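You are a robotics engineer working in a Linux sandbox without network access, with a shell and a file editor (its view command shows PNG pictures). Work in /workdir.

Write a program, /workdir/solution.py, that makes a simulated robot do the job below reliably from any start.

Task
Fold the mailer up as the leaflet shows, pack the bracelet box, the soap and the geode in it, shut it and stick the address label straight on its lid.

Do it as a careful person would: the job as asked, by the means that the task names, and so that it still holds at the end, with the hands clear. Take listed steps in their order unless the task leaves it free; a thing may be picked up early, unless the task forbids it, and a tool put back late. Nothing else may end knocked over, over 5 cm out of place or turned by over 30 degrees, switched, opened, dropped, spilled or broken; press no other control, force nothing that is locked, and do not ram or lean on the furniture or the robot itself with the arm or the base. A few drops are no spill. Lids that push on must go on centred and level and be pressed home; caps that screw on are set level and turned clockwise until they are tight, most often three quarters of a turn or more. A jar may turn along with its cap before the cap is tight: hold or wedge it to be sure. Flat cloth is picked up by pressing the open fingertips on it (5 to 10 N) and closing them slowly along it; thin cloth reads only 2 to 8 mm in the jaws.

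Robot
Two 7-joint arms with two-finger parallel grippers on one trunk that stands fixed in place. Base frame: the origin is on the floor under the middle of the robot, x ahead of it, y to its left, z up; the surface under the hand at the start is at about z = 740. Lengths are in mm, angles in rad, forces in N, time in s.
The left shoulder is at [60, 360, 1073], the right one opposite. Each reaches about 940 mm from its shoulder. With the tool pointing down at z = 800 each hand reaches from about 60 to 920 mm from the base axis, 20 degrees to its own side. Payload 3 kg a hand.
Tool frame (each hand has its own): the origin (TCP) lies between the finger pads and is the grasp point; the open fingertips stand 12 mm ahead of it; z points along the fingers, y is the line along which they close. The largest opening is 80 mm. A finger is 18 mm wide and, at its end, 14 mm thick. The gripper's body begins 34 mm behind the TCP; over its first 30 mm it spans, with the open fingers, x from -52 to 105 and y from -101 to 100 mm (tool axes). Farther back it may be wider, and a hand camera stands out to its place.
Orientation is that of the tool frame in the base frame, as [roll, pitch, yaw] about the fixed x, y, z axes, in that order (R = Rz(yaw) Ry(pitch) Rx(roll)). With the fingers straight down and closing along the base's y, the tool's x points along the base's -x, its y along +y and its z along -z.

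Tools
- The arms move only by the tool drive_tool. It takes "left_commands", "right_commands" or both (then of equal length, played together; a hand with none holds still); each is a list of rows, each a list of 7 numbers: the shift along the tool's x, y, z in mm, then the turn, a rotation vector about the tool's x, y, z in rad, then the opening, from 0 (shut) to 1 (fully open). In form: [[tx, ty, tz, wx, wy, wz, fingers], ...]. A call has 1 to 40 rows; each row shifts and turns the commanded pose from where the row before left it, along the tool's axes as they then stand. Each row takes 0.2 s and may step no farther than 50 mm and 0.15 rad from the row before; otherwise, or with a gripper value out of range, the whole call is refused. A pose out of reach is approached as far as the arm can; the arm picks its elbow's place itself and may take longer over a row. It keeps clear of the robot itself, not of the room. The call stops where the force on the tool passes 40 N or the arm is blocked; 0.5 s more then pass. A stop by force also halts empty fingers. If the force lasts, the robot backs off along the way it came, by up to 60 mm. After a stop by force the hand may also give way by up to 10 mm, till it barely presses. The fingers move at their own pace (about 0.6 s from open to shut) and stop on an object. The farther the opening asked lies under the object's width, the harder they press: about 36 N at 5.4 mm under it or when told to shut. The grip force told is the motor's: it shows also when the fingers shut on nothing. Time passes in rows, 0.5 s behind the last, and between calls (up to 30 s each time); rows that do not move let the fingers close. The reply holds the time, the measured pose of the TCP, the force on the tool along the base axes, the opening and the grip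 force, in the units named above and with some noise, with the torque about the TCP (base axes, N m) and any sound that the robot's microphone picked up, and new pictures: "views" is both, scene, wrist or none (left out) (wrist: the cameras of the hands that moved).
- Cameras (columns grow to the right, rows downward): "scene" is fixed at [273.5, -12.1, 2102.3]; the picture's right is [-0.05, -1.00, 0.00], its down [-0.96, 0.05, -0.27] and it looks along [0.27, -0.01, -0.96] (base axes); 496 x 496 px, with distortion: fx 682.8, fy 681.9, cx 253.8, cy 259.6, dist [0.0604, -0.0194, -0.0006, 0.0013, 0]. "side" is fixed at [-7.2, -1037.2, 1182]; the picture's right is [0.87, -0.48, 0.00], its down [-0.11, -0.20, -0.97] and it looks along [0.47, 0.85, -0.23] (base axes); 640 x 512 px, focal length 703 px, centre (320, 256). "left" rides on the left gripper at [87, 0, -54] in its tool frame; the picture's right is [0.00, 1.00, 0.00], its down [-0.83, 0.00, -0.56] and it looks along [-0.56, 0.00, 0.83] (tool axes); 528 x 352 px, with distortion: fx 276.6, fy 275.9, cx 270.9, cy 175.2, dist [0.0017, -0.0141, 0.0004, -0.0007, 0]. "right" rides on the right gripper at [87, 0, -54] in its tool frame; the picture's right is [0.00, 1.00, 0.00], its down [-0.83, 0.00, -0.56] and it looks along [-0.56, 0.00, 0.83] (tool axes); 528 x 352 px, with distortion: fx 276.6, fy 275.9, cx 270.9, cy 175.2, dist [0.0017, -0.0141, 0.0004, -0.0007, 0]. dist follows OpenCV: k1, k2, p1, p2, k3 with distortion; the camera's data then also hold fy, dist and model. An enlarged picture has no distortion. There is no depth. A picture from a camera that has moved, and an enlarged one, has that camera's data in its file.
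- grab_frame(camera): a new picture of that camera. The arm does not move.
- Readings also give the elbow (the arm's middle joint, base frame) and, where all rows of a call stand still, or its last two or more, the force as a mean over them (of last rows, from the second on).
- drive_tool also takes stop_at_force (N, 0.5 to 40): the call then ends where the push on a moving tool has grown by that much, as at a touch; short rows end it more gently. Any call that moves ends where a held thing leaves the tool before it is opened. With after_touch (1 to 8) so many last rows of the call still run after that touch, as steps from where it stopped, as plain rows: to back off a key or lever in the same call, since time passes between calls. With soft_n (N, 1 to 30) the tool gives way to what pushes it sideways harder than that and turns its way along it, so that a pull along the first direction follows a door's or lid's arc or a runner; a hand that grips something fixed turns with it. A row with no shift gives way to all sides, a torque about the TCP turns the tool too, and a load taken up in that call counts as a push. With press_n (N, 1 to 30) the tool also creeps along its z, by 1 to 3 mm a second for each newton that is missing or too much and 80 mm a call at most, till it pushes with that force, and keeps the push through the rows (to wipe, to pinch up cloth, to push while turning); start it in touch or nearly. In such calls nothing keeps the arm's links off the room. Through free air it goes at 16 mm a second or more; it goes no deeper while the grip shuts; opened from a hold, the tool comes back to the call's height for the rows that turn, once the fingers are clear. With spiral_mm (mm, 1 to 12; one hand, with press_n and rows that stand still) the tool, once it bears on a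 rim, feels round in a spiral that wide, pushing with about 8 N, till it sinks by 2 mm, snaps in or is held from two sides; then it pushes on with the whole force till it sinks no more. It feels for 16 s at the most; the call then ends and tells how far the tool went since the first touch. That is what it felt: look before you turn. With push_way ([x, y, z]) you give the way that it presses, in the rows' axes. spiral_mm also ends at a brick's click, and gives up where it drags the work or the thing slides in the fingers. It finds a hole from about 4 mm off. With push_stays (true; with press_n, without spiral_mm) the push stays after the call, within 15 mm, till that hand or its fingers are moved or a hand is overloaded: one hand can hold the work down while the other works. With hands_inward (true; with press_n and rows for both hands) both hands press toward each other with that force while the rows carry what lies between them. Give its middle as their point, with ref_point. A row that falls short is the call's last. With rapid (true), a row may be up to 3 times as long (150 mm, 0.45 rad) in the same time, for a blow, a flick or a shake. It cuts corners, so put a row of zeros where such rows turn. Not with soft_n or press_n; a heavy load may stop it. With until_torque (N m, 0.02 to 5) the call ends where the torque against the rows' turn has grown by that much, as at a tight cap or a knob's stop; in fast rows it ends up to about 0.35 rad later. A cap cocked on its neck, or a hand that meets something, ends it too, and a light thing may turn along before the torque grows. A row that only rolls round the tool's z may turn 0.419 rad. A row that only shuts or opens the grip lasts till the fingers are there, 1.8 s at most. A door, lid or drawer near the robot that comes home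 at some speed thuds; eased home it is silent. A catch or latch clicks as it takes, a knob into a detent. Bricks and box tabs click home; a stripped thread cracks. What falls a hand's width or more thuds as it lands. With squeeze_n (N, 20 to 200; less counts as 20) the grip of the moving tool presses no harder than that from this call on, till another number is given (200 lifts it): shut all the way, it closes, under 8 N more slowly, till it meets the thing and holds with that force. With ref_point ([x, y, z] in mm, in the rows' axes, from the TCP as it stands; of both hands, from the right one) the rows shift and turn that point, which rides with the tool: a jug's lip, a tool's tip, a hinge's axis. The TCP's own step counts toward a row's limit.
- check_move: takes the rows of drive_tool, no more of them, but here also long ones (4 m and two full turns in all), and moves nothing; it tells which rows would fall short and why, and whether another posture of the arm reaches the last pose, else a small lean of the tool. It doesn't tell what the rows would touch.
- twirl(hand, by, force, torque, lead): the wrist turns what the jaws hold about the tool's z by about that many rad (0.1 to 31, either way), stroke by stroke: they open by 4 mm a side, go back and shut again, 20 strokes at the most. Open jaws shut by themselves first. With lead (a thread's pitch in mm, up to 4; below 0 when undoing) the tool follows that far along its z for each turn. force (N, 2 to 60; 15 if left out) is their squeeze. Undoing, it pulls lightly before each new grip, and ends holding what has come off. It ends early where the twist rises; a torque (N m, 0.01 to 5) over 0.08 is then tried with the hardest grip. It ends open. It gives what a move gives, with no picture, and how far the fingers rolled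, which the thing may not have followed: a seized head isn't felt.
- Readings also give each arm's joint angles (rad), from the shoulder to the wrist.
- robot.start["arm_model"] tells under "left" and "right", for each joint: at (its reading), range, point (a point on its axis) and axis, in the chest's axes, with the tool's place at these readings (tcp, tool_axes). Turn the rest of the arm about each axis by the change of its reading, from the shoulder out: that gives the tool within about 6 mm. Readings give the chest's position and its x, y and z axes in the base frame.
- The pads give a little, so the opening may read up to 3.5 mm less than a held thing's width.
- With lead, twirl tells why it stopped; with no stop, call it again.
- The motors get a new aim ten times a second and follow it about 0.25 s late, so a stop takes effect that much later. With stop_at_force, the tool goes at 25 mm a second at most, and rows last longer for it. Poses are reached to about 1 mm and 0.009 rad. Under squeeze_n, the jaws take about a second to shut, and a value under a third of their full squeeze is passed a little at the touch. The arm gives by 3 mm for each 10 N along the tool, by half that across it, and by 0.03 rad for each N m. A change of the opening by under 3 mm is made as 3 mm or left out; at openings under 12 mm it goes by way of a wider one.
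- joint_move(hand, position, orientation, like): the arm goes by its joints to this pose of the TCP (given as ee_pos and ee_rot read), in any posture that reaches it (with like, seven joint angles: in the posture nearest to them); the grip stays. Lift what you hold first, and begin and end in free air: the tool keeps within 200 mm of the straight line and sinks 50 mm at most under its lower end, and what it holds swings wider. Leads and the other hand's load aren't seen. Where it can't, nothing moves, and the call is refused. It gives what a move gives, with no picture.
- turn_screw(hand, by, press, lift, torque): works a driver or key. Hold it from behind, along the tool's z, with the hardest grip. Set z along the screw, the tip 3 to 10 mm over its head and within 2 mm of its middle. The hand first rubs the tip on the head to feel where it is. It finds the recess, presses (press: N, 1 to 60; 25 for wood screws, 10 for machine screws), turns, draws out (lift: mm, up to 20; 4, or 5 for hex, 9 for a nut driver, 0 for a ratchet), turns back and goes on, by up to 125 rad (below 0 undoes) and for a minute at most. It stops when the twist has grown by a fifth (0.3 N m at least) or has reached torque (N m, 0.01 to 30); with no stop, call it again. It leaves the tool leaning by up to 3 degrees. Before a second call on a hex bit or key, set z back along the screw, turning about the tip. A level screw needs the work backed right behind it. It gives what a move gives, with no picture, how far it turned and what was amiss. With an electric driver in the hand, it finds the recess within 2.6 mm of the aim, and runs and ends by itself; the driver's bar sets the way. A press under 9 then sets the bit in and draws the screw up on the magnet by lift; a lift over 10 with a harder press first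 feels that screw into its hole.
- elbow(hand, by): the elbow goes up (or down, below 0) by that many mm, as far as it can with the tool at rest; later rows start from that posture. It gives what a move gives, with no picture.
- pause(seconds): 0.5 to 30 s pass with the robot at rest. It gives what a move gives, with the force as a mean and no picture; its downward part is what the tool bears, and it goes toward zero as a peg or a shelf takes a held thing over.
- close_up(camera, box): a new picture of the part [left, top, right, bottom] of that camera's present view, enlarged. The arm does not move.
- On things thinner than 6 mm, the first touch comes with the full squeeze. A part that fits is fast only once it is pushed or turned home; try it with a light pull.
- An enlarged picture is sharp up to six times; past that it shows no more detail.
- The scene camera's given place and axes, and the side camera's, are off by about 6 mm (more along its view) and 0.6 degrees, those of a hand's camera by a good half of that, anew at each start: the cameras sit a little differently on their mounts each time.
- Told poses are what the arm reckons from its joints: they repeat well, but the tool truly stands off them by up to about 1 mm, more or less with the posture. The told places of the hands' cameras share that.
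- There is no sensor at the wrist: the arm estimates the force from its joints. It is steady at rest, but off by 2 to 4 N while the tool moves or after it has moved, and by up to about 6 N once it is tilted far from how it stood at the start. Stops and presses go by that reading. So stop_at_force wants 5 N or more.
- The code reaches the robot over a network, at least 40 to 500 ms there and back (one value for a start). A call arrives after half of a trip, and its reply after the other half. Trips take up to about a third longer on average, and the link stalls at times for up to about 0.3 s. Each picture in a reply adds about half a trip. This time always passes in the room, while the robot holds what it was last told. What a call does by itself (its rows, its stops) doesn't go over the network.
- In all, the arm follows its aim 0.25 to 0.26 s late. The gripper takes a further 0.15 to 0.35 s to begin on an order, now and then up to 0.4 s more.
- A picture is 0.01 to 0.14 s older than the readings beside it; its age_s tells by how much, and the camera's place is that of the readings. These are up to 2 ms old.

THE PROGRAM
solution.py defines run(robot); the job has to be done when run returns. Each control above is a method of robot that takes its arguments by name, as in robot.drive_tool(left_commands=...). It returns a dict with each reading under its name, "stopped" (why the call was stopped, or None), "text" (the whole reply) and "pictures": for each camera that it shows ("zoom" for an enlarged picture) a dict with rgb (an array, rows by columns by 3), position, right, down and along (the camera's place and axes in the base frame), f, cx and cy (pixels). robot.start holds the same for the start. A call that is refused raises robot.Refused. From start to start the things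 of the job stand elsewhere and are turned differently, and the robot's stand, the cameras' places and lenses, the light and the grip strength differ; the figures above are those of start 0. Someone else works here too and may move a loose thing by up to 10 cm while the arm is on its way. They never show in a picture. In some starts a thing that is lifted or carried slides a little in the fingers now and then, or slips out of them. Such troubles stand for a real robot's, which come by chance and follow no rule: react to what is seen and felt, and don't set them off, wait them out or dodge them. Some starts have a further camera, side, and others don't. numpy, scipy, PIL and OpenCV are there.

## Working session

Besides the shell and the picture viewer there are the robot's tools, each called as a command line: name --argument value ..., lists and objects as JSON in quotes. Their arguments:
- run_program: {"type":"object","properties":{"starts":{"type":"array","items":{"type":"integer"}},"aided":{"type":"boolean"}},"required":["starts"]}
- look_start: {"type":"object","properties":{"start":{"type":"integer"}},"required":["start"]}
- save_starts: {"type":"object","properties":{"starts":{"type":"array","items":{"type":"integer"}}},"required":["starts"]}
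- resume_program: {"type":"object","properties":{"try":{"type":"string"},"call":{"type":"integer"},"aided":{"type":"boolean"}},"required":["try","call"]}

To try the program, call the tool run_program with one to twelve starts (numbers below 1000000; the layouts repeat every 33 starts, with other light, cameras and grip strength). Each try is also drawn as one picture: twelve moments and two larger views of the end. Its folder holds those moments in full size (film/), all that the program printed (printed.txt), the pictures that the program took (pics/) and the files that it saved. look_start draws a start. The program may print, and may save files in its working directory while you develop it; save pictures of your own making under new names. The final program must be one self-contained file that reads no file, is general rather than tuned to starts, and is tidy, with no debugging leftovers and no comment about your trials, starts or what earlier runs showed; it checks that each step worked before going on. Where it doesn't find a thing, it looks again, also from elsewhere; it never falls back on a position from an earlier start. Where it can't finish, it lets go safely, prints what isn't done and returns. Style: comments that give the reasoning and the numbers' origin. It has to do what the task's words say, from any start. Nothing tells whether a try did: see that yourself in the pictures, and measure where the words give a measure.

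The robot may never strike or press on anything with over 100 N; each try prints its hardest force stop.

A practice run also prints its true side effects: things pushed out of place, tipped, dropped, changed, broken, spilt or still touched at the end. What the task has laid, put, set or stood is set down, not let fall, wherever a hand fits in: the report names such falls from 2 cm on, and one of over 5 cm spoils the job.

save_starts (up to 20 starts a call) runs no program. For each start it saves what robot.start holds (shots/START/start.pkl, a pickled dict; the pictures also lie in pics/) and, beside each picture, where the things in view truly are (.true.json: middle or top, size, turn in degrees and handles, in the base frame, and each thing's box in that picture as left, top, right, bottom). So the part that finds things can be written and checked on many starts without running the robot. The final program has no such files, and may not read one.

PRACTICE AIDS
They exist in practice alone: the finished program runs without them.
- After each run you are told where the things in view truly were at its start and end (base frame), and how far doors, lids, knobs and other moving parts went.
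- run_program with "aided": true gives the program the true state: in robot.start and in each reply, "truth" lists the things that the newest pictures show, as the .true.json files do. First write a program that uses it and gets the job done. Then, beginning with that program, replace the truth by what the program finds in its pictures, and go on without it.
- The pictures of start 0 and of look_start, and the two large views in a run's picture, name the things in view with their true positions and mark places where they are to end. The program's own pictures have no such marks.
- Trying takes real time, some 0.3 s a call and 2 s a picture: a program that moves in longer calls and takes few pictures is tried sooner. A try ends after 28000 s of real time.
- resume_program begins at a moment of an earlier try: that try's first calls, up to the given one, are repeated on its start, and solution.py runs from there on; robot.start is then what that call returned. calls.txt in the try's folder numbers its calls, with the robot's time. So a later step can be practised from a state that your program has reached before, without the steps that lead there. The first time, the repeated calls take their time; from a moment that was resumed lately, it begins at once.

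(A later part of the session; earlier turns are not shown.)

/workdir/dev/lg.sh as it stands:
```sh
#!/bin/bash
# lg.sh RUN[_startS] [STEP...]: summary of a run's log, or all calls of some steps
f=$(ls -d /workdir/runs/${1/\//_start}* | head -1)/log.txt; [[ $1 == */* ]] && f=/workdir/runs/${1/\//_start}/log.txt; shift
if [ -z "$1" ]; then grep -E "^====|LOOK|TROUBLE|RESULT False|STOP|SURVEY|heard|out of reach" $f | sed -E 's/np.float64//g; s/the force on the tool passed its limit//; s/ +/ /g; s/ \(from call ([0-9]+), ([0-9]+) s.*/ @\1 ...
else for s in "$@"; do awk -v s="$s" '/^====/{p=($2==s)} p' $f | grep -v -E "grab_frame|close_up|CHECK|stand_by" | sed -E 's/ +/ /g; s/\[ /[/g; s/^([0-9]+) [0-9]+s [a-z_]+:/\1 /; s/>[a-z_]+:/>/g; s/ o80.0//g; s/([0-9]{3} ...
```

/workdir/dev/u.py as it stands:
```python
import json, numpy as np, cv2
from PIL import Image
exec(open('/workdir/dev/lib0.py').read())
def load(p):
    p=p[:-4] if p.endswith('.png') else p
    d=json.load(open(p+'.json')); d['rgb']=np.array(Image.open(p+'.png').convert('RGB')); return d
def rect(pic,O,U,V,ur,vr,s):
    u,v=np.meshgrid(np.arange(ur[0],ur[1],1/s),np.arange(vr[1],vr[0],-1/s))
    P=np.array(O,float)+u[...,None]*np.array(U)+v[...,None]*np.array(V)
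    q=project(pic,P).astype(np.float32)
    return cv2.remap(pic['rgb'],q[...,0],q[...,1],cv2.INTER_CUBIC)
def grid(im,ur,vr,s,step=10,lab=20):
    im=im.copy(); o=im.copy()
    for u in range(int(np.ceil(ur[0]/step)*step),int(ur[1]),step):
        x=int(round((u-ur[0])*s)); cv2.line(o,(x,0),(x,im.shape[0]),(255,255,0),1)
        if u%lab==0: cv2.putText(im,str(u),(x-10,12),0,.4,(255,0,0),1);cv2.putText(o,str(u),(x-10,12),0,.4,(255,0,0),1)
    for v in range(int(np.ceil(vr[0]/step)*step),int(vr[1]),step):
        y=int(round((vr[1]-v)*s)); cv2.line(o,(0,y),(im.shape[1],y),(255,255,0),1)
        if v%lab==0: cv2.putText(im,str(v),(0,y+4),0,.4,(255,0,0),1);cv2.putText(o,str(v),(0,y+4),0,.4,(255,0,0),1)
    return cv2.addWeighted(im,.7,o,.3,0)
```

```bash
cd /workdir && cat dev/z_dev.py; sed -n 1,235p src/b_*.py
```

```text
# ======== development wrapper (not part of the final program)
import pickle, sys, time, traceback, base64
np.set_printoptions(precision=1, suppress=True, linewidth=250)
LOG = open('log.txt', 'w', buffering=1)
TN = {'front': 'front wall', 'back': 'back wall', 'lid': 'lid', 'tuck': 'tuck flap'}
for _s in ('left ', 'right '):
    TN.update({_s + a: _s + b for a, b in (('back ear', 'back ear'), ('front ear', 'front ear'), ('wing', 'lid wing'), ('outer', 'outer wall'), ('top', 'wall top'), ('inner', 'inner wall'))})
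SHORT = {n: (n[0].upper() if ' ' not in n else n[0] + ''.join(w[0] for w in n.split()[1:])) for n in TN}


def log(*a):
    print(*a, file=LOG)


class Spy:
    def __init__(self, robot):
        self._r, self.start, self.Refused = robot, robot.start, robot.Refused
        self.n, self.truth, self.t, self.fresh, self.pics = FIRST_CALL, {}, 0, set(), 0
        self.seen, self.moved = {}, 0
        self.take(robot.start)

    def take(self, r):
        if r.get('truth'):
            self.fresh = {t['name'] for t in r['truth']}
        for t in r.get('truth') or []:
            self.truth[t['name']] = t
            if r.get('pictures'):
                self.seen[t['name']] = self.n
            self.seen.setdefault(t['name'], -1)

    def state(self):
        m = self.truth.get('mailer')
        if not m:
            return None
        st = {'x': m['centre'][0], 'y': m['centre'][1], 'yaw': m['yaw']}
        st.update({n: self.truth['mailer ' + t]['now'] for n, t in TN.items() if 'mailer ' + t in self.truth and self.seen['mailer ' + t] >= self.moved})
        return st

    def __getattr__(self, name):
        def call(**kw):
            keys = [k for k in kw if k.endswith('_commands')]
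            if name == 'drive_tool' and len(kw[keys[0]]) > 2 and any(f'{f.name}:{f.lineno}'.startswith(tuple(SPLIT)) for f in traceback.extract_stack()) \
                    and not any(f.name == 'travel' for f in traceback.extract_stack()):
                for i in range(0, len(kw[keys[0]]), 2):
                    r = call(**{**kw, **{k: kw[k][i:i + 2] for k in keys}})
                    if r['stopped']:
                        break
                return r
            where = '>'.join(f'{f.name}:{f.lineno}' for f in traceback.extract_stack()[:-1] if f.name in Job.__dict__ and f.name not in ('attempt', 'view'))
            via = [f.name for f in traceback.extract_stack()[:-1] if f.name in Arms.__dict__][:1]
            r = getattr(self._r, name)(**kw)
            self.n += 1
            self.take(r)
            self.t = r.get('time', self.t)
            if name == 'check_move':
                if 'fall short' in r['text']:
                    log(self.n, where, 'CHECK', r['text'][:230].replace('\n', ' / '))
                return r
            if name in ('grab_frame', 'close_up'):
                self.pics += 1
                log(self.n, name, kw['camera'], 'pic', self.pics)
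                return r
            self.moved = self.n
            hands = [h for h in HANDS if h + '_commands' in kw or kw.get('hand') == h]
            rows = max([len(kw[h + '_commands']) for h in hands if h + '_commands' in kw] or [0])
            heard = [l[:260] for l in r['text'].splitlines() if not l.startswith(('stops so far', 'time', 'left_', 'right_', 'chest', 'left joints', 'right joints', 'stopped'))]
            log(self.n, f'{self.t:.0f}s', where, *via, rows or name, *[
                f"|{h[0]} {np.array(r[h + '_ee_pos'])} F{np.rint(r[h + '_force']).astype(int)} o{r[h + '_opening']:.1f}" for h in (HANDS if SPLIT else hands or HANDS)],
                *heard, *(['STOP', r['stopped'][:90]] if r['stopped'] else []))
            if TRACE and any(k in where for k in TRACE) and hands:
                self.n += 1
                self.pics += 1
                self.take(self._r.grab_frame(camera='scene'))
                log(self.n, '      true', fmt(self.state()))
            return r
        return call


def fmt(st, other=None):
    if st is None:
        return '-'
    return ' '.join(f"{SHORT.get(k, k)}={v:.0f}" + (f"({wrap(v - other[k]):+.1f})" if other and k in other and abs(wrap(v - other[k])) > (.9 if k in ('x', 'y', 'yaw') else 2.5) else '')
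                    for k, v in st.items() if abs(v) > .6 or k in ('x', 'y', 'yaw') or other and abs(other.get(k, 0)) > 2.5)


SPY = None
_follow, _view_init, _measure = follow, View.__init__, measure_good


def view_init(self, picture, camera, balls):
    _view_init(self, picture, camera, balls)
    self.meta = dict(n=SPY.n, pic=SPY.pics, camera=camera.name, balls=balls, error=camera.error.copy(), gain=camera.gain)


View.__init__ = view_init


def follow(views, guesses, spread):
    t0 = time.process_time()
    st = _follow(views, guesses, spread)
    tr = SPY.state()
    pickle.dump(dict(views=[v.meta for v in views], guesses=guesses, spread=spread, truth=tr, found=st, fresh=SPY.fresh), open(f'look_{SPY.n}.pkl', 'wb'))
    log('   LOOK', fmt(st and {**dict.fromkeys(['x', 'y', 'yaw', *TN], 0.), **st}, tr), '' if st else 'FAILED true: ' + fmt(tr), f'[{time.process_time() - t0:.1f}s', f'{agreement(views, st):.2f}]' if st else ']')
    return st


def measure_good(view, name, near, floor=TABLE):
    g = _measure(view, name, near, floor)
    t = SPY.truth.get(name)
    if view.meta['n'] == SPY.n:
        pickle.dump(dict(view=view.meta, name=name, near=near, floor=floor, truth=t), open(f'good_{SPY.n}.pkl', 'wb'))
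        log('   GOOD', name, None if g is None else (g[:2, 3], round(bearing(g[:, 0]))), t and (t['centre'], t['yaw'], t['tilt']))
    return g


def run(robot):
    global SPY
    SPY = spy = Spy(robot)
    first = 0
    if STATE:
        spy.start = {**spy.pause(seconds=.5), 'arm_model': pickle.loads(base64.b64decode(STATE)).get('arm_model') or ARM_MODEL}
    job = Job(spy)
    if STATE:
        saved = pickle.loads(base64.b64decode(STATE))
        first = saved['index']
        job.room.__dict__.update(saved['room'])
        if job.room.clutter is not None:
            job.room.clutter = ndimage.distance_transform_edt(~np.unpackbits(job.room.clutter)[:job.room.GRID[..., 0].size].reshape(job.room.GRID.shape[:2]).astype(bool)) * job.room.CELL
        for name, d in saved['cameras'].items():
            job.cameras[name].__dict__.update(d)
        job.__dict__.update(saved['job'])
        job.arms.jaws, job.arms.load = saved['jaws'], saved['load']
        job.overview = job.view('scene')
    steps = job.steps()
    t0 = time.time()
    for index, (what, place, step, tries) in enumerate(steps):
        if index < first:
            continue
        room = dict(job.room.__dict__)
        if room['clutter'] is not None:
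            room['clutter'] = np.packbits(room['clutter'] == 0)
        pickle.dump(dict(index=index, call=spy.n, room=room, cameras={n: c.__dict__ for n, c in job.cameras.items()}, jaws=job.arms.jaws, load=job.arms.load,
                         job={k: v for k, v in job.__dict__.items() if k not in ('robot', 'room', 'arms', 'cameras', 'overview')}), open(f'state_{index}.pkl', 'wb'))
        if index > LAST_STEP:
            break
        log(f'==== {index} {what} (from call {spy.n}, {spy.t:.0f} s, real {time.time() - t0:.0f} s)')

        def logged(attempt):
            try:
                ok = step(attempt)
            except Trouble as t:
                log('   TROUBLE', t)
                raise
            log('   RESULT', ok)
            return ok
        try:
            ok = job.attempt(what, place, logged, min(tries, MAX_TRIES))
        except Exception:
            print(traceback.format_exc()[-900:])
            log(traceback.format_exc())
            return
        if index == 0 and ok:
            log('   SURVEY', fmt(job.room.mailer, spy.state()), 'edge', job.room.edge, job.places, {n: c.error for n, c in job.cameras.items()})
            log('   ', {n: (g[:2, 3], round(bearing(g[:, 0])), spy.truth.get(n, {}).get('centre'), spy.truth.get(n, {}).get('yaw')) for n, g in job.room.goods.items()},
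                job.room.label[:3, 3], bearing(job.room.label[:, 0]), spy.truth.get('address label'))
        if not ok:
            print('FAILED at', index, what)
            break
    else:
        print('ALL DONE')
    print(f'{spy.n} calls, {spy.t:.0f} s, real {time.time() - t0:.0f} s')
# ---------------------------------------------------------------- pictures

WOOD = np.array([150., 127., 92.])      # each picture is scaled so that the table has this colour
GOODS = {'bracelet box': (56., 88., 19.), 'soap': (44., 64., 18.), 'geode': (48., 56., 19.)}
LABEL = (88., 46.)
FEEDER = (118., 120., 75.)              # the label lies on its top, with its middle over the front face


def chroma(rgb):
    """Log ratios red/green and blue/green: they tell colours apart whatever the shade."""
    logs = np.log(np.asarray(rgb, np.float32) + 6)
    return logs[..., 0] - logs[..., 1], logs[..., 2] - logs[..., 1]


class Camera:
    """What is learnt about a camera: how far it sits off its told place and axes, and its colour cast."""

    def __init__(self, name):
        self.name = name
        self.spread = np.array([6, 6, 10, .6, .6, .6] if name == 'scene' else [3.5, 3.5, 6, .35, .35, .35])    # as told
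        self.error = np.zeros(6)
        self.gain = 1.


class View:
    """A picture, its camera and what its colours say. `balls` cover the hands, which hide what is behind them."""

    def __init__(self, picture, camera, balls):
        self.camera = camera
        axes = np.array([picture['right'], picture['down'], picture['along']], float).T
        self.told = pose(picture['position'], Rotation.from_matrix(axes).as_matrix())
        self.focal = np.array([picture['f'], picture.get('fy', picture['f'])], float)
        self.centre = np.array([picture['cx'], picture['cy']], float) - .5
        self.dist = picture.get('dist')
        rgb = cv2.GaussianBlur(np.asarray(picture['rgb'], np.float32), (0, 0), .6)
        self.shape = rgb.shape[:2]
        self.clear = np.ones(self.shape, np.uint8)
        pixels, depths = self.project(balls[:, :3])
        for pixel, depth, radius in zip(pixels, depths, balls[:, 3]):
            if depth > 2.5 * radius + 30 and np.abs(pixel).max() < 2000:
                cv2.circle(self.clear, tuple(int(c) for c in pixel), int(1.25 * radius * self.focal[0] / depth), 0, -1)
        self.clear = self.clear > 0
        self.balance(rgb)
        rgb *= camera.gain
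        self.red, self.blue = chroma(rgb)
        self.light = rgb.mean(-1) / WOOD.mean()
        self.tealness = (rgb[..., 1] + rgb[..., 2]) / 2 - rgb[..., 0]
        self.teal = (self.red < -.33) & (np.abs(self.blue) < .25) & self.clear
        self.warm = (self.red - self.blue > .22) & (self.red > -.02) & (self.blue < -.06) & self.clear

    def balance(self, rgb):
        """Sets the camera's gains so that the wood in the middle of the table has its usual colour."""
        x, y = np.meshgrid(np.arange(540, 720, 6.), np.arange(-450, 520, 6.))
        colours = self.sample(rgb, np.stack([x, y, np.full_like(x, TABLE)], -1)).reshape(-1, 3)
        red, blue = chroma(colours)
        colours = colours[(red > 0) & (red < .36) & (blue < -.13) & (blue > -.55)]
        if len(colours) > 500:
            self.camera.gain = WOOD / np.median(colours, 0)

    def frame(self):
        return self.told @ pose(self.camera.error[:3], rotation(self.camera.error[3:]))

    def project(self, points):
        frame = self.frame()
        q = (points - frame[:3, 3]) @ frame[:3, :3]
        xy = q[..., :2] / np.maximum(q[..., 2:], 10)
        if self.dist is not None:
            k1, k2, p1, p2, k3 = self.dist
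            x, y = np.clip(xy[..., 0], -1.3, 1.3), np.clip(xy[..., 1], -1.3, 1.3)
            r = x * x + y * y
            xy = xy * (1 + r * (k1 + r * (k2 + r * k3)))[..., None] + np.stack(
                [2 * p1 * x * y + p2 * (r + 2 * x * x), 2 * p2 * x * y + p1 * (r + 2 * y * y)], -1)
        return xy * self.focal + self.centre, q[..., 2]

    def sample(self, image, points):
        """The image's values at a two-dimensional array of points in the room; zero outside the picture."""
        return lookup(image, self.project(points)[0])

    def silhouette(self, frames, shrink=1):
        mask = np.zeros((self.shape[0] // shrink, self.shape[1] // shrink), np.uint8)
        corners = self.project(np.vstack([apply(frame, OUTLINE[name]) for name, frame in frames.items()]))[0]
        corners = np.clip(((corners + .5) / shrink - .5) * 8, -3e4, 3e4).astype(np.int32)
        for polygon in np.split(corners, np.cumsum([len(OUTLINE[name]) for name in frames])[:-1]):
            cv2.fillConvexPoly(mask, polygon, 1, shift=3)
        return mask


def lookup(image, pixels):
    pixels = pixels.astype(np.float32)
    return cv2.remap(np.asarray(image, np.float32), pixels[..., 0], pixels[..., 1], cv2.INTER_LINEAR)


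def plane(centre, reach, cell, z):
    """A square of points at height z: rows run along x, columns along y."""
    steps = np.arange(-reach, reach + cell / 2, cell)
    x, y = np.meshgrid(centre[0] + steps, centre[1] + steps, indexing='ij')
    return np.stack([x, y, np.full_like(x, z)], -1)


def largest_patch(mask):
    labels, count = ndimage.label(mask)
    if not count:
        return mask
    return labels == 1 + np.argmax(np.bincount(labels.ravel())[1:])


# ---------------------------------------------------------------- finding the mailer

def overlap_score(views, around):
    """A function that tells how much teal, less how much table, a state's silhouette covers (mm^2 per view)."""
    gains = []
    for view in views:
        gain = np.where(view.teal, 1, np.where(view.warm, -1, -.15 * view.clear)).astype(np.float32)
        gain = cv2.resize(gain, (view.shape[1] // 2, view.shape[0] // 2), interpolation=cv2.INTER_AREA)
        gains.append(gain * (2 * view.project(around)[1] / view.focal[0]) ** 2 / len(views))

    def score(state):
        frames = panel_frames(state)
        return sum(float(gain[view.silhouette(frames, 2) > 0].sum()) for view, gain in zip(views, gains))
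    return score


def climb(score, guess, spread):
    """Pattern search over the entries named in `spread`, held weakly to the guess."""
    ways = [{name: 1} for name in spread]
    ways += [{PANELS[name][0]: 1, name: -1} for name in spread if name in PANELS and PANELS[name][0] in spread]

    def value(state):
        return score(state) - 15 * sum(((state[name] - guess[name]) / spread[name]) ** 2 for name in spread)
    guess = {**dict.fromkeys(spread, 0.), **guess}
    best, most = guess, value(guess)
    for share in (1, .5, .25, .12):
        for _ in range(6):
            before = most
            for way in ways:
                step = share * min(spread[name] for name in way)
                for sign in (1, -1):
                    state = {**best, **{name: best[name] + sign * step * k for name, k in way.items()}}
                    worth = value(state)
                    if worth > most:
                        best, most = state, worth
                        break
            if most == before:
                break
    return best, most


def match_edges(view, state, reach):
    """Pairs points of the model's outline with the nearest step from teal to table across it."""
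    frames = panel_frames(state)
    covered = view.silhouette(frames)
    eye = view.frame()[:3, 3]
    rows = []
    for index, (name, frame) in enumerate(frames.items()):
        sight = eye - apply(frame, OUTLINE[name].mean(0))
        facing = sight @ frame[:3, 2] / np.linalg.norm(sight)
        if abs(facing) < .15:
            continue
        local, outward, crease = RIM[name][:, :3].copy(), RIM[name][:, 3:6], RIM[name][:, 6]
        local[:, 2] += np.sign(facing) * CARD / 2 * (1 - crease)       # cut edges are brown: only the face is teal
        pixels, depth = view.project(apply(frame, local))
        along = view.project(apply(frame, local + np.cross(outward, [0, 0, 1])))[0] - pixels
        normal = along[:, ::-1] * [1, -1] / (np.linalg.norm(along, axis=1, keepdims=True) + 1e-9)
        normal *= np.sign(((view.project(apply(frame, local + outward))[0] - pixels) * normal).sum(1, keepdims=True))
        bulge = crease * CARD / 2 * view.focal[0] / np.maximum(depth, 10)
        rows.append(np.c_[np.full(len(local), index), local, normal, pixels + normal * bulge[:, None], bulge][depth > 60])
    rows = np.vstack(rows)
    rows = rows[lookup(covered, (rows[:, 6:8] + 3 * rows[:, 4:6])[None])[0] < .1]
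    offsets = np.arange(-reach - 3, reach + 3.1, .5)
    pixels = rows[:, None, 6:8] + offsets[:, None] * rows[:, None, 4:6]
    tealness, teal, warm = (lookup(image, pixels) for image in (view.tealness, view.teal, view.warm))
    fall = (tealness[:, 4:-8] - tealness[:, 8:-4])
    valid = (teal[:, 1:-11] > .5) & (warm[:, 11:-1] > .5)
    best = np.argmax(valid * fall / (1 + (offsets[6:-6] / reach) ** 2), 1)
    each = np.arange(len(rows))
    near = np.clip(best[:, None] + np.arange(-3, 4), 0, fall.shape[1] - 1)
    weight = np.maximum(fall[each[:, None], near] - .5 * fall[each, best][:, None], 0) + 1e-9
    found = (weight * offsets[6:-6][near]).sum(1) / weight.sum(1)
    good = valid[each, best] & (fall[each, best] > 8)
    rows[:, 6:8] += rows[:, 4:6] * (found - rows[:, 8])[:, None]
    return rows[good]


def fit_edges(views, state, spread, cameras=()):
    """Refines the entries of the state named in `spread`, and the given cameras' errors, on the outline's edges.

    Returns the state and the share of the edge points that lie within a pixel and a half of the model."""
    names = list(spread)
    prior = np.r_[[state.get(name, 0.) for name in names], np.zeros(6 * len(cameras))]
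    sigma = np.concatenate([[spread[name] for name in names]] + [camera.spread for camera in cameras])
    x = np.concatenate([prior[:len(names)]] + [camera.error for camera in cameras])

    def unpack(x):
        for camera, error in zip(cameras, x[len(names):].reshape(-1, 6)):
            camera.error = error
        return {**state, **dict(zip(names, x))}

    def misses(x):
        frames = np.array(list(panel_frames(unpack(x)).values()))
        parts = []
        for view, rows in zip(views, matches):
            frame = frames[rows[:, 0].astype(int)]
            points = np.einsum('nij,nj->ni', frame[:, :3, :3], rows[:, 1:4]) + frame[:, :3, 3]
            parts.append(((view.project(points)[0] - rows[:, 6:8]) * rows[:, 4:6]).sum(1))
        return np.concatenate(parts)

    for reach in (12, 9, 6, 4, 3, 3):
        matches = [match_edges(view, unpack(x), reach) for view in views]
        miss = misses(x)
        if len(miss) < 20:
            return unpack(x), 0.
        slope = np.stack([misses(x + .01 * step) - miss for step in np.eye(len(x))], 1) / .01
        change = np.zeros(len(x))
        for _ in range(5):
            weight = .3 / (1 + ((miss + slope @ change) / (reach / 4)) ** 2) ** 2
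            change = np.linalg.solve(slope.T @ (weight[:, None] * slope) + np.diag(sigma ** -2.),
                                     -slope.T @ (weight * miss) - (x - prior) / sigma ** 2)
        x = x + change
    matches = [match_edges(view, unpack(x), 8) for view in views]
    return unpack(x), float(np.mean(np.abs(misses(x)) < 1.5))


def agreement(views, state):
    """How well the state's silhouette and the teal around it coincide (0 to 1), over all views."""
    frames = panel_frames(state)
    shared = either = 0
    for view in views:
        covered = view.silhouette(frames) > 0
        labels = ndimage.label(view.teal)[0]
        teal = np.isin(labels, np.unique(labels[covered & view.teal]))
        shared += (covered & teal).sum()
        either += (teal | covered & view.warm).sum()
    return shared / max(either, 1)
```

```bash
cd /workdir && sed -n 235,360p src/b_*.py; W=170 dev/lg.sh 070/11 3 | head -60
```

```text
def follow(views, guesses, spread):
    """The mailer's state, searched near the guesses and, if it may have moved, around them. None if nothing fits."""
    score = overlap_score(views, middle_of(guesses[0]))
    for wide in (False, True):
        if wide and 'x' in spread:
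            steps = np.arange(-150, 151, 30)
            guesses = sorted(({**guess, 'x': guess['x'] + x, 'y': guess['y'] + y, 'yaw': guess['yaw'] + turn} for guess in guesses
                              for x in steps for y in steps for turn in range(-45, 46, 15)), key=score)[-3:]
        scaled = {name: size * (2.5 if wide else 1) for name, size in spread.items()}
        state = max((climb(score, guess, scaled) for guess in guesses), key=lambda found: found[1])[0]
        state, share = fit_edges(views, state, spread)
        if share > .5 and agreement(views, state) > .85:
            return state
    return None


def find_blank(views):
    """Tries the flat blank at every place and turn on a map of the teal that the views show."""
    cell = 6.
    points = plane((600, 0), 540, cell, TABLE + CARD)
    gain = sum(view.sample(view.teal * 1. - view.warm - .3 * (view.clear & ~view.teal & ~view.warm), points) for view in views)
    best = None
    for yaw in range(-180, 180, 3):
        stencil = np.zeros((101, 101), np.float32)
        for corners in OUTLINE.values():
            cv2.fillConvexPoly(stencil, np.int32((apply(flat(0, 0, yaw), corners)[:, 1::-1] / cell + 50) * 8), 1, shift=3)
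        scores = cv2.filter2D(gain.astype(np.float32), -1, stencil, borderType=cv2.BORDER_CONSTANT) / stencil.sum()
        where = np.unravel_index(np.argmax(scores), scores.shape)
        if best is None or scores[where] > best[0]:
            best = scores[where], {'x': points[where][0], 'y': points[where][1], 'yaw': float(yaw)}
    return best[1] if best[0] > .4 else None


# ---------------------------------------------------------------- finding the other things

def mark_of(view, name):
    """The colour that only this good has: pink card, the soap's green band, purple crystals."""
    if name == 'bracelet box':
        return (view.red > .3) & (view.blue > -.08) & (view.blue < .45) & (view.light > .4) & view.clear
    if name == 'soap':
        return (view.red < -.07) & (view.blue < -.22) & (view.light > .4) & view.clear
    return (view.blue > .55) & (view.red > .1) & view.clear


def top_of(view, name):
    """The colours of a good's top: its mark, with the cream soap or the geode's pale rim."""
    mask = mark_of(view, name)
    if name == 'soap':
        mask = mask | (view.red < .11) & (view.red > -.3) & (view.blue < -.07) & (view.light > 1.1)
    if name == 'geode':
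        mask = mask | (view.blue > -.12) & (view.red > -.27) & (view.red < .22) & (view.light > .6) | (view.blue > .3)
    return mask & view.clear


def spot_good(views, name, floor=TABLE):
    """Where most of the views show a good's mark, or None."""
    points = plane((620, 150), 520, 4., floor + GOODS[name][2])
    marked = sum(ndimage.uniform_filter(view.sample(mark_of(view, name), points), 5) for view in views)
    bare = sum(ndimage.uniform_filter(view.sample(view.warm & ~top_of(view, name), points), 3) for view in views)
    score = ndimage.uniform_filter(marked - bare, 7 if name == 'bracelet box' else 2)
    return points[largest_patch(score > .7 * score.max())].mean(0)[:2] if score.max() > .45 else None


def rectangle(points):
    """Middle, bearing of the short side, short and long side of the least rectangle around the points."""
    centre, (a, b), angle = cv2.minAreaRect(points[:, :2].astype(np.float32))
    return np.array(centre), wrap(angle + 90 * (a > b), -90, 180), min(a, b) + .5, max(a, b) + .5


def measure_good(view, name, near, floor=TABLE):
    """The pose of a good near a place: x runs along its short side. None if it is not seen whole."""
    short, long, height = GOODS[name]
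    points = plane(near, 150, 1., floor + height)
    mark = largest_patch(ndimage.binary_opening(view.sample(mark_of(view, name), points) > .5, iterations=2))
    if mark.sum() < 120:
        return None
    top = view.sample(top_of(view, name), points) > .5
    top &= np.linalg.norm(points - points[mark].mean(0), axis=-1) < np.hypot(short, long) / 2 + 14
    top = ndimage.binary_fill_holes(ndimage.binary_closing(top, iterations=2))
    top = largest_patch(ndimage.binary_opening(top, iterations=4))
    if name != 'geode':
        # A box shows a side too. Its top is what stays of the patch when that is slid away by the side's width.
        shift = (points[mark].mean(0) - view.frame()[:3, 3]) * (height / (view.frame()[2, 3] - floor))
        top &= ndimage.shift(top, shift[:2] * (1. if name == 'bracelet box' else .6), order=0)
    if top.sum() < .5 * short * long:
        return None
    centre, yaw, a, b = rectangle(points[top])
    if abs(a - short) > 9 or abs(b - long) > 10:
        return None
    if name == 'geode':
        # An uneven stone sits still in the jaws where it is narrowest.
        yaw = min(range(-90, 90, 2), key=lambda turn: np.ptp(points[top][:, :2] @ unit(turn)))
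    return flat(*centre, yaw, floor)


def white_patches(view, points, least_light):
    """Rectangles round the patches of white that have about the label's size."""
    white = (np.abs(view.red) < .16) & (view.blue > -.17) & (view.blue < .17) & (view.light > least_light) & view.clear
    cell = points[1, 0, 0] - points[0, 0, 0]
    mask = ndimage.binary_fill_holes(ndimage.binary_closing(view.sample(white, points) > .5, iterations=int(3 / cell)))
    labels, count = ndimage.label(ndimage.binary_opening(mask, iterations=int(7 / cell)))
    patches = [rectangle(points[labels == 1 + k]) for k in range(count)]
    return [patch for patch in patches if abs(patch[2] - LABEL[1]) < 8 and abs(patch[3] - LABEL[0]) < 9]


def find_label(view, near=(620, -280), reach=360):
    """The pose of the label on its feeder, x pointing into the feeder. None if it is not seen whole."""
    points = plane(near, reach, 2. if reach > 150 else .5, TABLE + FEEDER[2])
    dark = (view.light < .95) & (view.blue > -.05) & (view.red < .08) & (view.red > -.3)
    for centre, yaw, _, _ in white_patches(view, points, 1.2):
        for way in (yaw, yaw + 180):
            frame = flat(*centre, way, TABLE + FEEDER[2])
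            if view.sample(dark, apply(frame, plane((68, 0), 36, 6., 0))).mean() > .75:
                return frame
    return None


==== 3 fold the front wall (from call 105, 147 s, real 118 s)
107 1455>1425 travel 13 |l [565 75.6 784 ] F[1 1 2] o79.9
108 1455>1426 land 3 |l [565 75.1 761.4] F[2 2 4] o79.9
109 1455>1426 land 11 |l [565 75.2 757.2] F[-6 5 29] o79.9
111 1457>1439 travel 18 |r [590 -84.9 780.6] F[-2 -1 -1] o0.0
112 1457>1440 feel 4 |r [591 -84.2 756.7] F[-1 -1 -1] o0.0
113 1457>1440 feel 6 |r [591 -84.1 752.4] F[-4 -1 5] o0.0
114 1457>1441 move 1 |r [590 -84.1 752.5] F[-2 -1 0] o0.0
115 1457>1444 move 7 |r [591 -76.8 753.4] F[-1 -7 2] o0.0
116 1457>1449 move 10 |r [591 -58.2 793.3] F[-1 -4 0] o0.0
117 1457>1450 pause pause |l [566 75.4 757.1] F[-4 5 29] o79.9 |r [591 -58.4 793.1] F[-1 -4 0] o0.0
118 1457>1451 move 7 |r [591 -83.6 806.4] F[-1 -1 -1] o0.0
 LOOK x=565 y=49 yaw=0 F=6 [0.1s 0.99]
123 1469>1429 move 3 |l [565 76.1 757.7] F[3 2 3] o79.9
124 1469>1430 move 3 |l [565 75.6 784.3] F[-1 1 1] o79.9
 LOOK x=566 y=49 yaw=0 F=6 [0.2s 1.00]
 RESULT False
131 1455>1425 travel 13 |l [566 75.5 785.6] F[1 2 2] o79.9
132 1455>1426 land 4 |l [565 74.6 760.6] F[2 2 3] o79.9
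133 1455>1426 land 11 |l [565 74.6 757.3] F[-8 5 29] o79.9
135 1457>1439 travel 18 |r [589 -83. 780.3] F[-1 0 -1] o0.0
136 1457>1440 feel 3 |r [592 -83.8 757.3] F[0 0 1] o0.0
137 1457>1440 feel 6 |r [591 -84.2 752.4] F[-4 -2 5] o0.0
138 1457>1441 move 1 |r [591 -84. 752.5] F[-1 -2 0] o0.0
139 1457>1444 move 7 |r [591 -76. 752.8] F[-2 -6 1] o0.0
140 1457>1449 move 10 |r [592 -74.8 752.5] F[-1 0 1] o0.0 STOP stopped in row 3 (left hand): the force on the tool passed its limit at 40 N (the readings
 TROUBLE stopped in row 3 (left hand): the force on the tool passed its limit at 40 N (the readings are from after the stop); the commanded pose is now the measured one
141 1879 withdraw pause |l [566 75.3 757.6] F[0 2 3] o79.9 |r [592 -75.2 752.2] F[-1 0 1] o0.0
142 1879 withdraw 11 |l [566 90.7 808.7] F[0 0 2] o79.9
143 1879 withdraw 11 |r [592 -75.7 807.6] F[-2 0 0] o0.0
 LOOK x=567 y=51 yaw=1 F=7 [0.2s 1.00]
150 1455>1425 travel 13 |l [568 77.4 786.1] F[1 1 2] o79.9
151 1455>1426 land 4 |l [567 76.9 761.6] F[0 1 2] o79.9
152 1455>1426 land 11 |l [567 77. 757.1] F[-8 4 29] o79.9
154 1457>1439 travel 18 |r [592 -82.3 780.9] F[-1 0 0] o0.0
155 1457>1440 feel 4 |r [593 -81.7 756.4] F[-1 -2 1] o0.0
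156 1457>1440 feel 6 |r [593 -81.8 752.2] F[-3 -3 6] o0.0
157 1457>1441 move 1 |r [593 -81.9 752.6] F[-2 -1 0] o0.0
158 1457>1444 move 7 |r [594 -73.7 752.8] F[-3 -6 -1] o0.0
159 1457>1449 move 10 |r [594 -71.9 755.4] F[-1 0 0] o0.0 STOP stopped in row 4 (left hand): the force on the tool passed its limit at 44 N (the readings
 TROUBLE stopped in row 4 (left hand): the force on the tool passed its limit at 44 N (the readings are from after the stop); the commanded pose is now the measured one
160 1879 withdraw pause |l [568 77.5 757.7] F[-1 2 7] o79.9 |r [594 -72.3 755.3] F[-1 0 -1] o0.0
161 1879 withdraw 11 |l [568 92.9 809 ] F[2 1 0] o79.9
162 1879 withdraw 11 |r [594 -72.4 810.5] F[-1 -1 1] o0.0
 LOOK x=568 y=53 yaw=1 F=8 [0.2s 1.00]
```

```bash
cd /workdir && for s in 14 18; do echo; echo START $s; W=170 dev/lg.sh 070/$s 3 | head -24; done; cat dev/geo.py
```

```text
START 14
==== 3 fold the front wall (from call 104, 170 s, real 134 s)
106 1455>1425 travel 13 |l [520 134 786.3] F[-1 2 1] o79.9
107 1455>1426 land 4 |l [519 136 761.9] F[0 0 -2] o79.9
108 1455>1426 land 11 |l [519 136 757.4] F[-10 2 28] o79.9
114 1457>1439 travel 21 |r [544 -23.9 781.4] F[0 0 1] o0.0
115 1457>1440 feel 4 |r [543 -22.6 756.5] F[1 0 0] o0.0
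116 1457>1440 feel 6 |r [544 -22.2 752.2] F[1 -1 6] o0.0
117 1457>1441 move 1 |r [543 -22.3 752.5] F[1 0 0] o0.0
118 1457>1444 move 7 |r [544 -15.1 752.9] F[-2 -5 1] o0.0
119 1457>1449 move 10 |r [544 0.8 792.8] F[-1 -9 2] o0.0
120 1457>1450 pause pause |l [519 136 757.3] F[-8 2 28] o79.9 |r [544 0.9 792.9] F[-1 -9 2] o0.0
121 1457>1451 move 7 |r [544 -21.3 805.8] F[0 0 1] o0.0
 LOOK x=519 y=109 yaw=-0 F=22 [0.1s 1.00]
132 1462 travel 12 |r [518 -24.1 776.9] F[-1 2 2] o79.9
133 1463 move 4 |r [519 -22.2 761.3] F[0 2 1] o79.9
134 1465 move 18 |r [520 75.8 780 ] F[1 -2 9] o79.9
135 1467 pause pause |l [520 136 757.3] F[-7 2 27] o79.9 |r [520 76.2 779.6] F[2 -2 8] o79.9
136 1468 move 13 |r [519 3.3 817.2] F[0 0 1] o79.9
137 1469>1429 move 3 |l [519 136 758.1] F[-1 1 -1] o79.9
138 1469>1430 move 3 |l [518 136 783.9] F[0 0 -2] o79.9
 LOOK x=520 y=110 yaw=-0 F=79 [0.2s 1.00]
 RESULT True

START 18
==== 3 fold the front wall (from call 115, 186 s, real 147 s)
117 1455>1425 travel 13 |l [524 87.1 784.5] F[-1 -2 0] o79.7
118 1455>1426 land 3 |l [524 85.3 761.6] F[-1 -2 0] o79.7
119 1455>1426 land 11 |l [524 85.1 757.2] F[-9 0 27] o79.7
127 1457>1439 travel 21 |r [548 -74.3 780.5] F[-1 -1 0] o0.0
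128 1457>1440 feel 4 |r [549 -73. 757.1] F[-2 1 0] o0.0
129 1457>1440 feel 6 |r [549 -73.5 752.2] F[-3 0 6] o0.0
130 1457>1441 move 1 |r [548 -73.5 752.4] F[-1 1 0] o0.0
131 1457>1444 move 7 |r [549 -66. 753.9] F[-1 -6 2] o0.0
132 1457>1449 move 10 |r [550 -49.9 792.9] F[0 -6 0] o0.0
133 1457>1450 pause pause |l [525 85.5 757.2] F[-8 1 26] o79.7 |r [550 -49.7 793.2] F[0 -6 0] o0.0
134 1457>1451 move 7 |r [549 -71.5 806.4] F[-1 1 -1] o0.0
 LOOK x=524(-1.7) y=59 yaw=-0 F=22 [0.1s 0.99]
149 1462 travel 12 |r [524 -75.3 776.8] F[-1 1 -1] o79.9
150 1463 move 4 |r [523 -73.9 761 ] F[-1 1 0] o79.9
151 1465 move 18 |r [524 24.4 779.4] F[-2 -3 4] o79.7
152 1467 pause pause |l [525 85.5 757.2] F[-6 1 26] o79.7 |r [524 24.8 778.9] F[-2 -2 4] o79.7
153 1468 move 13 |r [523 -47.7 816.4] F[-2 2 -1] o79.9
154 1469>1429 move 3 |l [524 85.2 758.5] F[-1 -1 0] o79.7
155 1469>1430 move 3 |l [524 85.4 783.5] F[-1 -1 -1] o79.7
 LOOK x=525 y=60 yaw=-0 F=80 [0.2s 1.00]
 RESULT True
import numpy as np, cv2, pickle
from scipy.spatial import cKDTree
exec(open('/workdir/dev/u.py').read())
# panel: parent, hinge point, outward direction, outline (flat coordinates)
def panels():
    P={'base':(None,None,None,[(-93,-54),(93,-54),(93,54),(-93,54)]),
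       'F':('base',(0,-54),(0,-1),[(-90.5,-54),(90.5,-54),(90.5,-111.5),(-90.5,-111.5)]),
       'B':('base',(0,54),(0,1),[(-90.5,54),(90.5,54),(90.5,111.5),(-90.5,111.5)]),
       'L':('B',(0,111.5),(0,1),[(-82.5,111.5),(82.5,111.5),(82.5,215.5),(-82.5,215.5)]),
       'tuck':('L',(0,215.5),(0,1),[(-77,215.5),(77,215.5),(77,245),(75.5,253),(71,260),(63,265.2),(53,266.8),(-53,266.8),(-63,265.2),(-71,260),(-75.5,253),(-77,245)])}
    for n,s in (('r',1),('l',-1)):
        m=lambda q:[(s*u,v) for u,v in q]
        ear=[(90,56.8),(135.2,56.8),(139.2,61),(139.2,93.5),(114.3,107.7),(90,109.3)]
        P[n+'be']=('B',(s*90,0),(s,0),m(ear)); P[n+'fe']=('F',(s*90,0),(s,0),m([(u,-v) for u,v in ear]))
        P[n+'w']=('L',(s*81.3,0),(s,0),m([(81.3,114),(89.7,115.2),(97.7,118.8),(105.4,124.5),(114.5,134),(123.5,146.5),(130.4,158.5),(130.4,191.5),(81.3,209.2)]))
        P[n+'o']=('base',(s*93,0),(s,0),m([(93,-55.3),(151,-55.3),(151,55.3),(93,55.3)]))
        P[n+'t']=(n+'o',(s*151,0),(s,0),m([(151,-51.2),(158,-51),(158,51),(151,51.2)]))
        P[n+'i']=(n+'t',(s*158,0),(s,0),m([(158,-51),(213.2,-47.9),(213.2,47.9),(158,51)]))
    return P
PAN=panels()
def frames(A):
    F={}
    for n,(par,h,d,_) in PAN.items():
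        if par is None: F[n]=np.eye(4); continue
        R=Rot.from_rotvec(np.cross([*d,0],[0,0,1])*np.radians(A.get(n,0))).as_matrix(); p=np.array([*h,1.5])
        F[n]=F[par]@T(p-R@p,R)
    return F
def ap(M,p): return np.asarray(p,float)@M[:3,:3].T+M[:3,3]
def _fill(q,st=3):
    q=np.array(q,np.float32); g=np.stack(np.meshgrid(np.arange(q[:,0].min(),q[:,0].max(),st*2),np.arange(q[:,1].min(),q[:,1].max(),st*2)),-1).reshape(-1,2)
    g=[p for p in g if cv2.pointPolygonTest(q,tuple(map(float,p)),False)>0]
    for a,b in zip(q,np.roll(q,-1,0)): g+=list(np.linspace(a,b,int(np.linalg.norm(b-a)/st)+2))
    return np.c_[np.array(g),np.full(len(g),1.5)]
PTS={n:_fill(p[3]) for n,p in PAN.items()}
def hand_boxes(o):
    B={'body':(T([0,0,-50],np.eye(3)),(21,97,15)),'body2':(T([0,0,-85],np.eye(3)),(27,101,20)),
       'cam':(T([92,0,-67],Ry(-34)),(13,13,13)),'stalk':(T([55,0,-90],Ry(-30)),(35,5,5)),'box':(T([-40,0,-73],np.eye(3)),(12,15,19)),
       'lump':(T([3,-55,-135],np.eye(3)),(32,30,18))}
    for s in (1,-1):
        B['tip%+d'%s]=(T([0,s*(o/2+7),2],np.eye(3)),(9,7,10)); B['knuckle%+d'%s]=(T([0,s*(o/2+17),-24],np.eye(3)),(10,8,10))
    return B
LUMP=-1
def sdbox(M,h,p):
    q=np.abs((p-M[:3,3])@M[:3,:3])-h
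def sdcap(a,b,r,p):
    d=b-a; t=np.clip((p-a)@d/(d@d),0,1); return np.linalg.norm(p-a-t[:,None]*d,axis=1)-r
def hand_sd(H,o,p):
    D={n:sdbox(H@M,np.array(h),p) for n,(M,h) in hand_boxes(o).items()}
    D['flange']=sdcap(ap(H,[0,0,-150]),ap(H,[0,0,-170]),43,p); D['wrist']=sdcap(ap(H,[0,0,-205]),ap(H,[0,0,-240]),47,p)
    return D
def hand_pts(H,o):
    out={}
    for n,(M,h) in hand_boxes(o).items():
        g=np.stack(np.meshgrid(*[np.linspace(-a,a,max(2,int(a/4)+1)) for a in h]),-1).reshape(-1,3); out[n]=ap(H@M,g)
    a=np.linspace(0,6.28,20)
    out['flange']=ap(H,[(r*np.cos(t),r*np.sin(t),z) for t in a for r,z in ((43,-115),(43,-140),(43,-170),(47,-200),(47,-240),(40,-285))])
    return out
def clear(H,o,A,skip=(),lim=8,table=True):
    """near pairs between a hand (mailer frame) and the blank / table"""
    F=frames(A); out=[]
    for n in PAN:
        for k,d in hand_sd(H,o,ap(F[n],PTS[n])).items():
            if d.min()-1.5<lim and not any(s in (n,k,k[:3]+':'+n) for s in skip): out.append((round(float(d.min()-1.5)),k,n))
    if table:
        for k,p in hand_pts(H,o).items():
            if p[:,2].min()<lim and not k.startswith('tip'): out.append((round(float(p[:,2].min())),k,'table'))
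    return sorted(out)
def hh(H1,o1,H2,o2):
    return min((round(float(d.min())),k,n) for n,p in hand_pts(H2,o2).items() for k,d in hand_sd(H1,o1,p).items())
AM=pickle.load(open('/workdir/shots/0/start.pkl','rb'))['arm_model']
def fk(h,q):
    m=AM[h]; M=T([0,0,1073.2],np.eye(3)); pts=[]; ax=[]
    for i in range(7):
        p=np.array(m['point'][i]); a=np.array(m['axis'][i]); pts.append(ap(M,p)); ax.append(M[:3,:3]@a)
        R=Rot.from_rotvec(a*(q[i]-m['at'][i])).as_matrix(); M=M@T(p-R@p,R)
    return M@T(m['tcp'],np.array(m['tool_axes']).T),np.array(pts),np.array(ax)
def ik(h,H,q=None,n=150):
    m=AM[h]; q=np.array(m['at'] if q is None else q); lo,hi=np.array(m['range']).T
    for i in range(n):
        M,p,a=fk(h,q); e=np.r_[(H[:3,3]-M[:3,3])/300,Rot.from_matrix(H[:3,:3]@M[:3,:3].T).as_rotvec()]
        if np.linalg.norm(e)<1e-3 and i>5: break
        J=np.r_[np.cross(a,M[:3,3]-p).T/300,a.T]; Ji=J.T@np.linalg.inv(J@J.T+1e-3*np.eye(6))
        c=(q-(lo+hi)/2)/((hi-lo)/2); dq=Ji@e-(np.eye(7)-Ji@J)@(c**5)*0.3
        q=np.clip(q+dq*min(1,.25/np.abs(dq).max()),lo,hi)
    return q,np.linalg.norm(e)*300
def draw(A,hands,views=((0,2),(1,2),(0,1)),s=1.0,size=(520,380),c=(0,40,110)):
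    F=frames(A); ims=[]
    for i,j in views:
        im=np.full((size[1],size[0],3),255,np.uint8)
        px=lambda p:np.c_[(p[:,i]-c[i])*s+size[0]/2,size[1]/2-(p[:,j]-c[j])*s].astype(np.int32)
        if j==2: y=int(size[1]/2+c[2]*s); cv2.line(im,(0,y),(size[0],y),(150,100,50),1)
        for n in PAN: cv2.polylines(im,[px(ap(F[n],np.c_[PAN[n][3],np.full(len(PAN[n][3]),1.5)]))],True,(0,140,140),2)
        for (H,o),col in zip(hands,((200,0,0),(0,0,200))):
            for p in hand_pts(H,o).values(): cv2.polylines(im,[cv2.convexHull(px(p))],True,col,1)
        ims.append(im)
    return np.hstack(ims)
```

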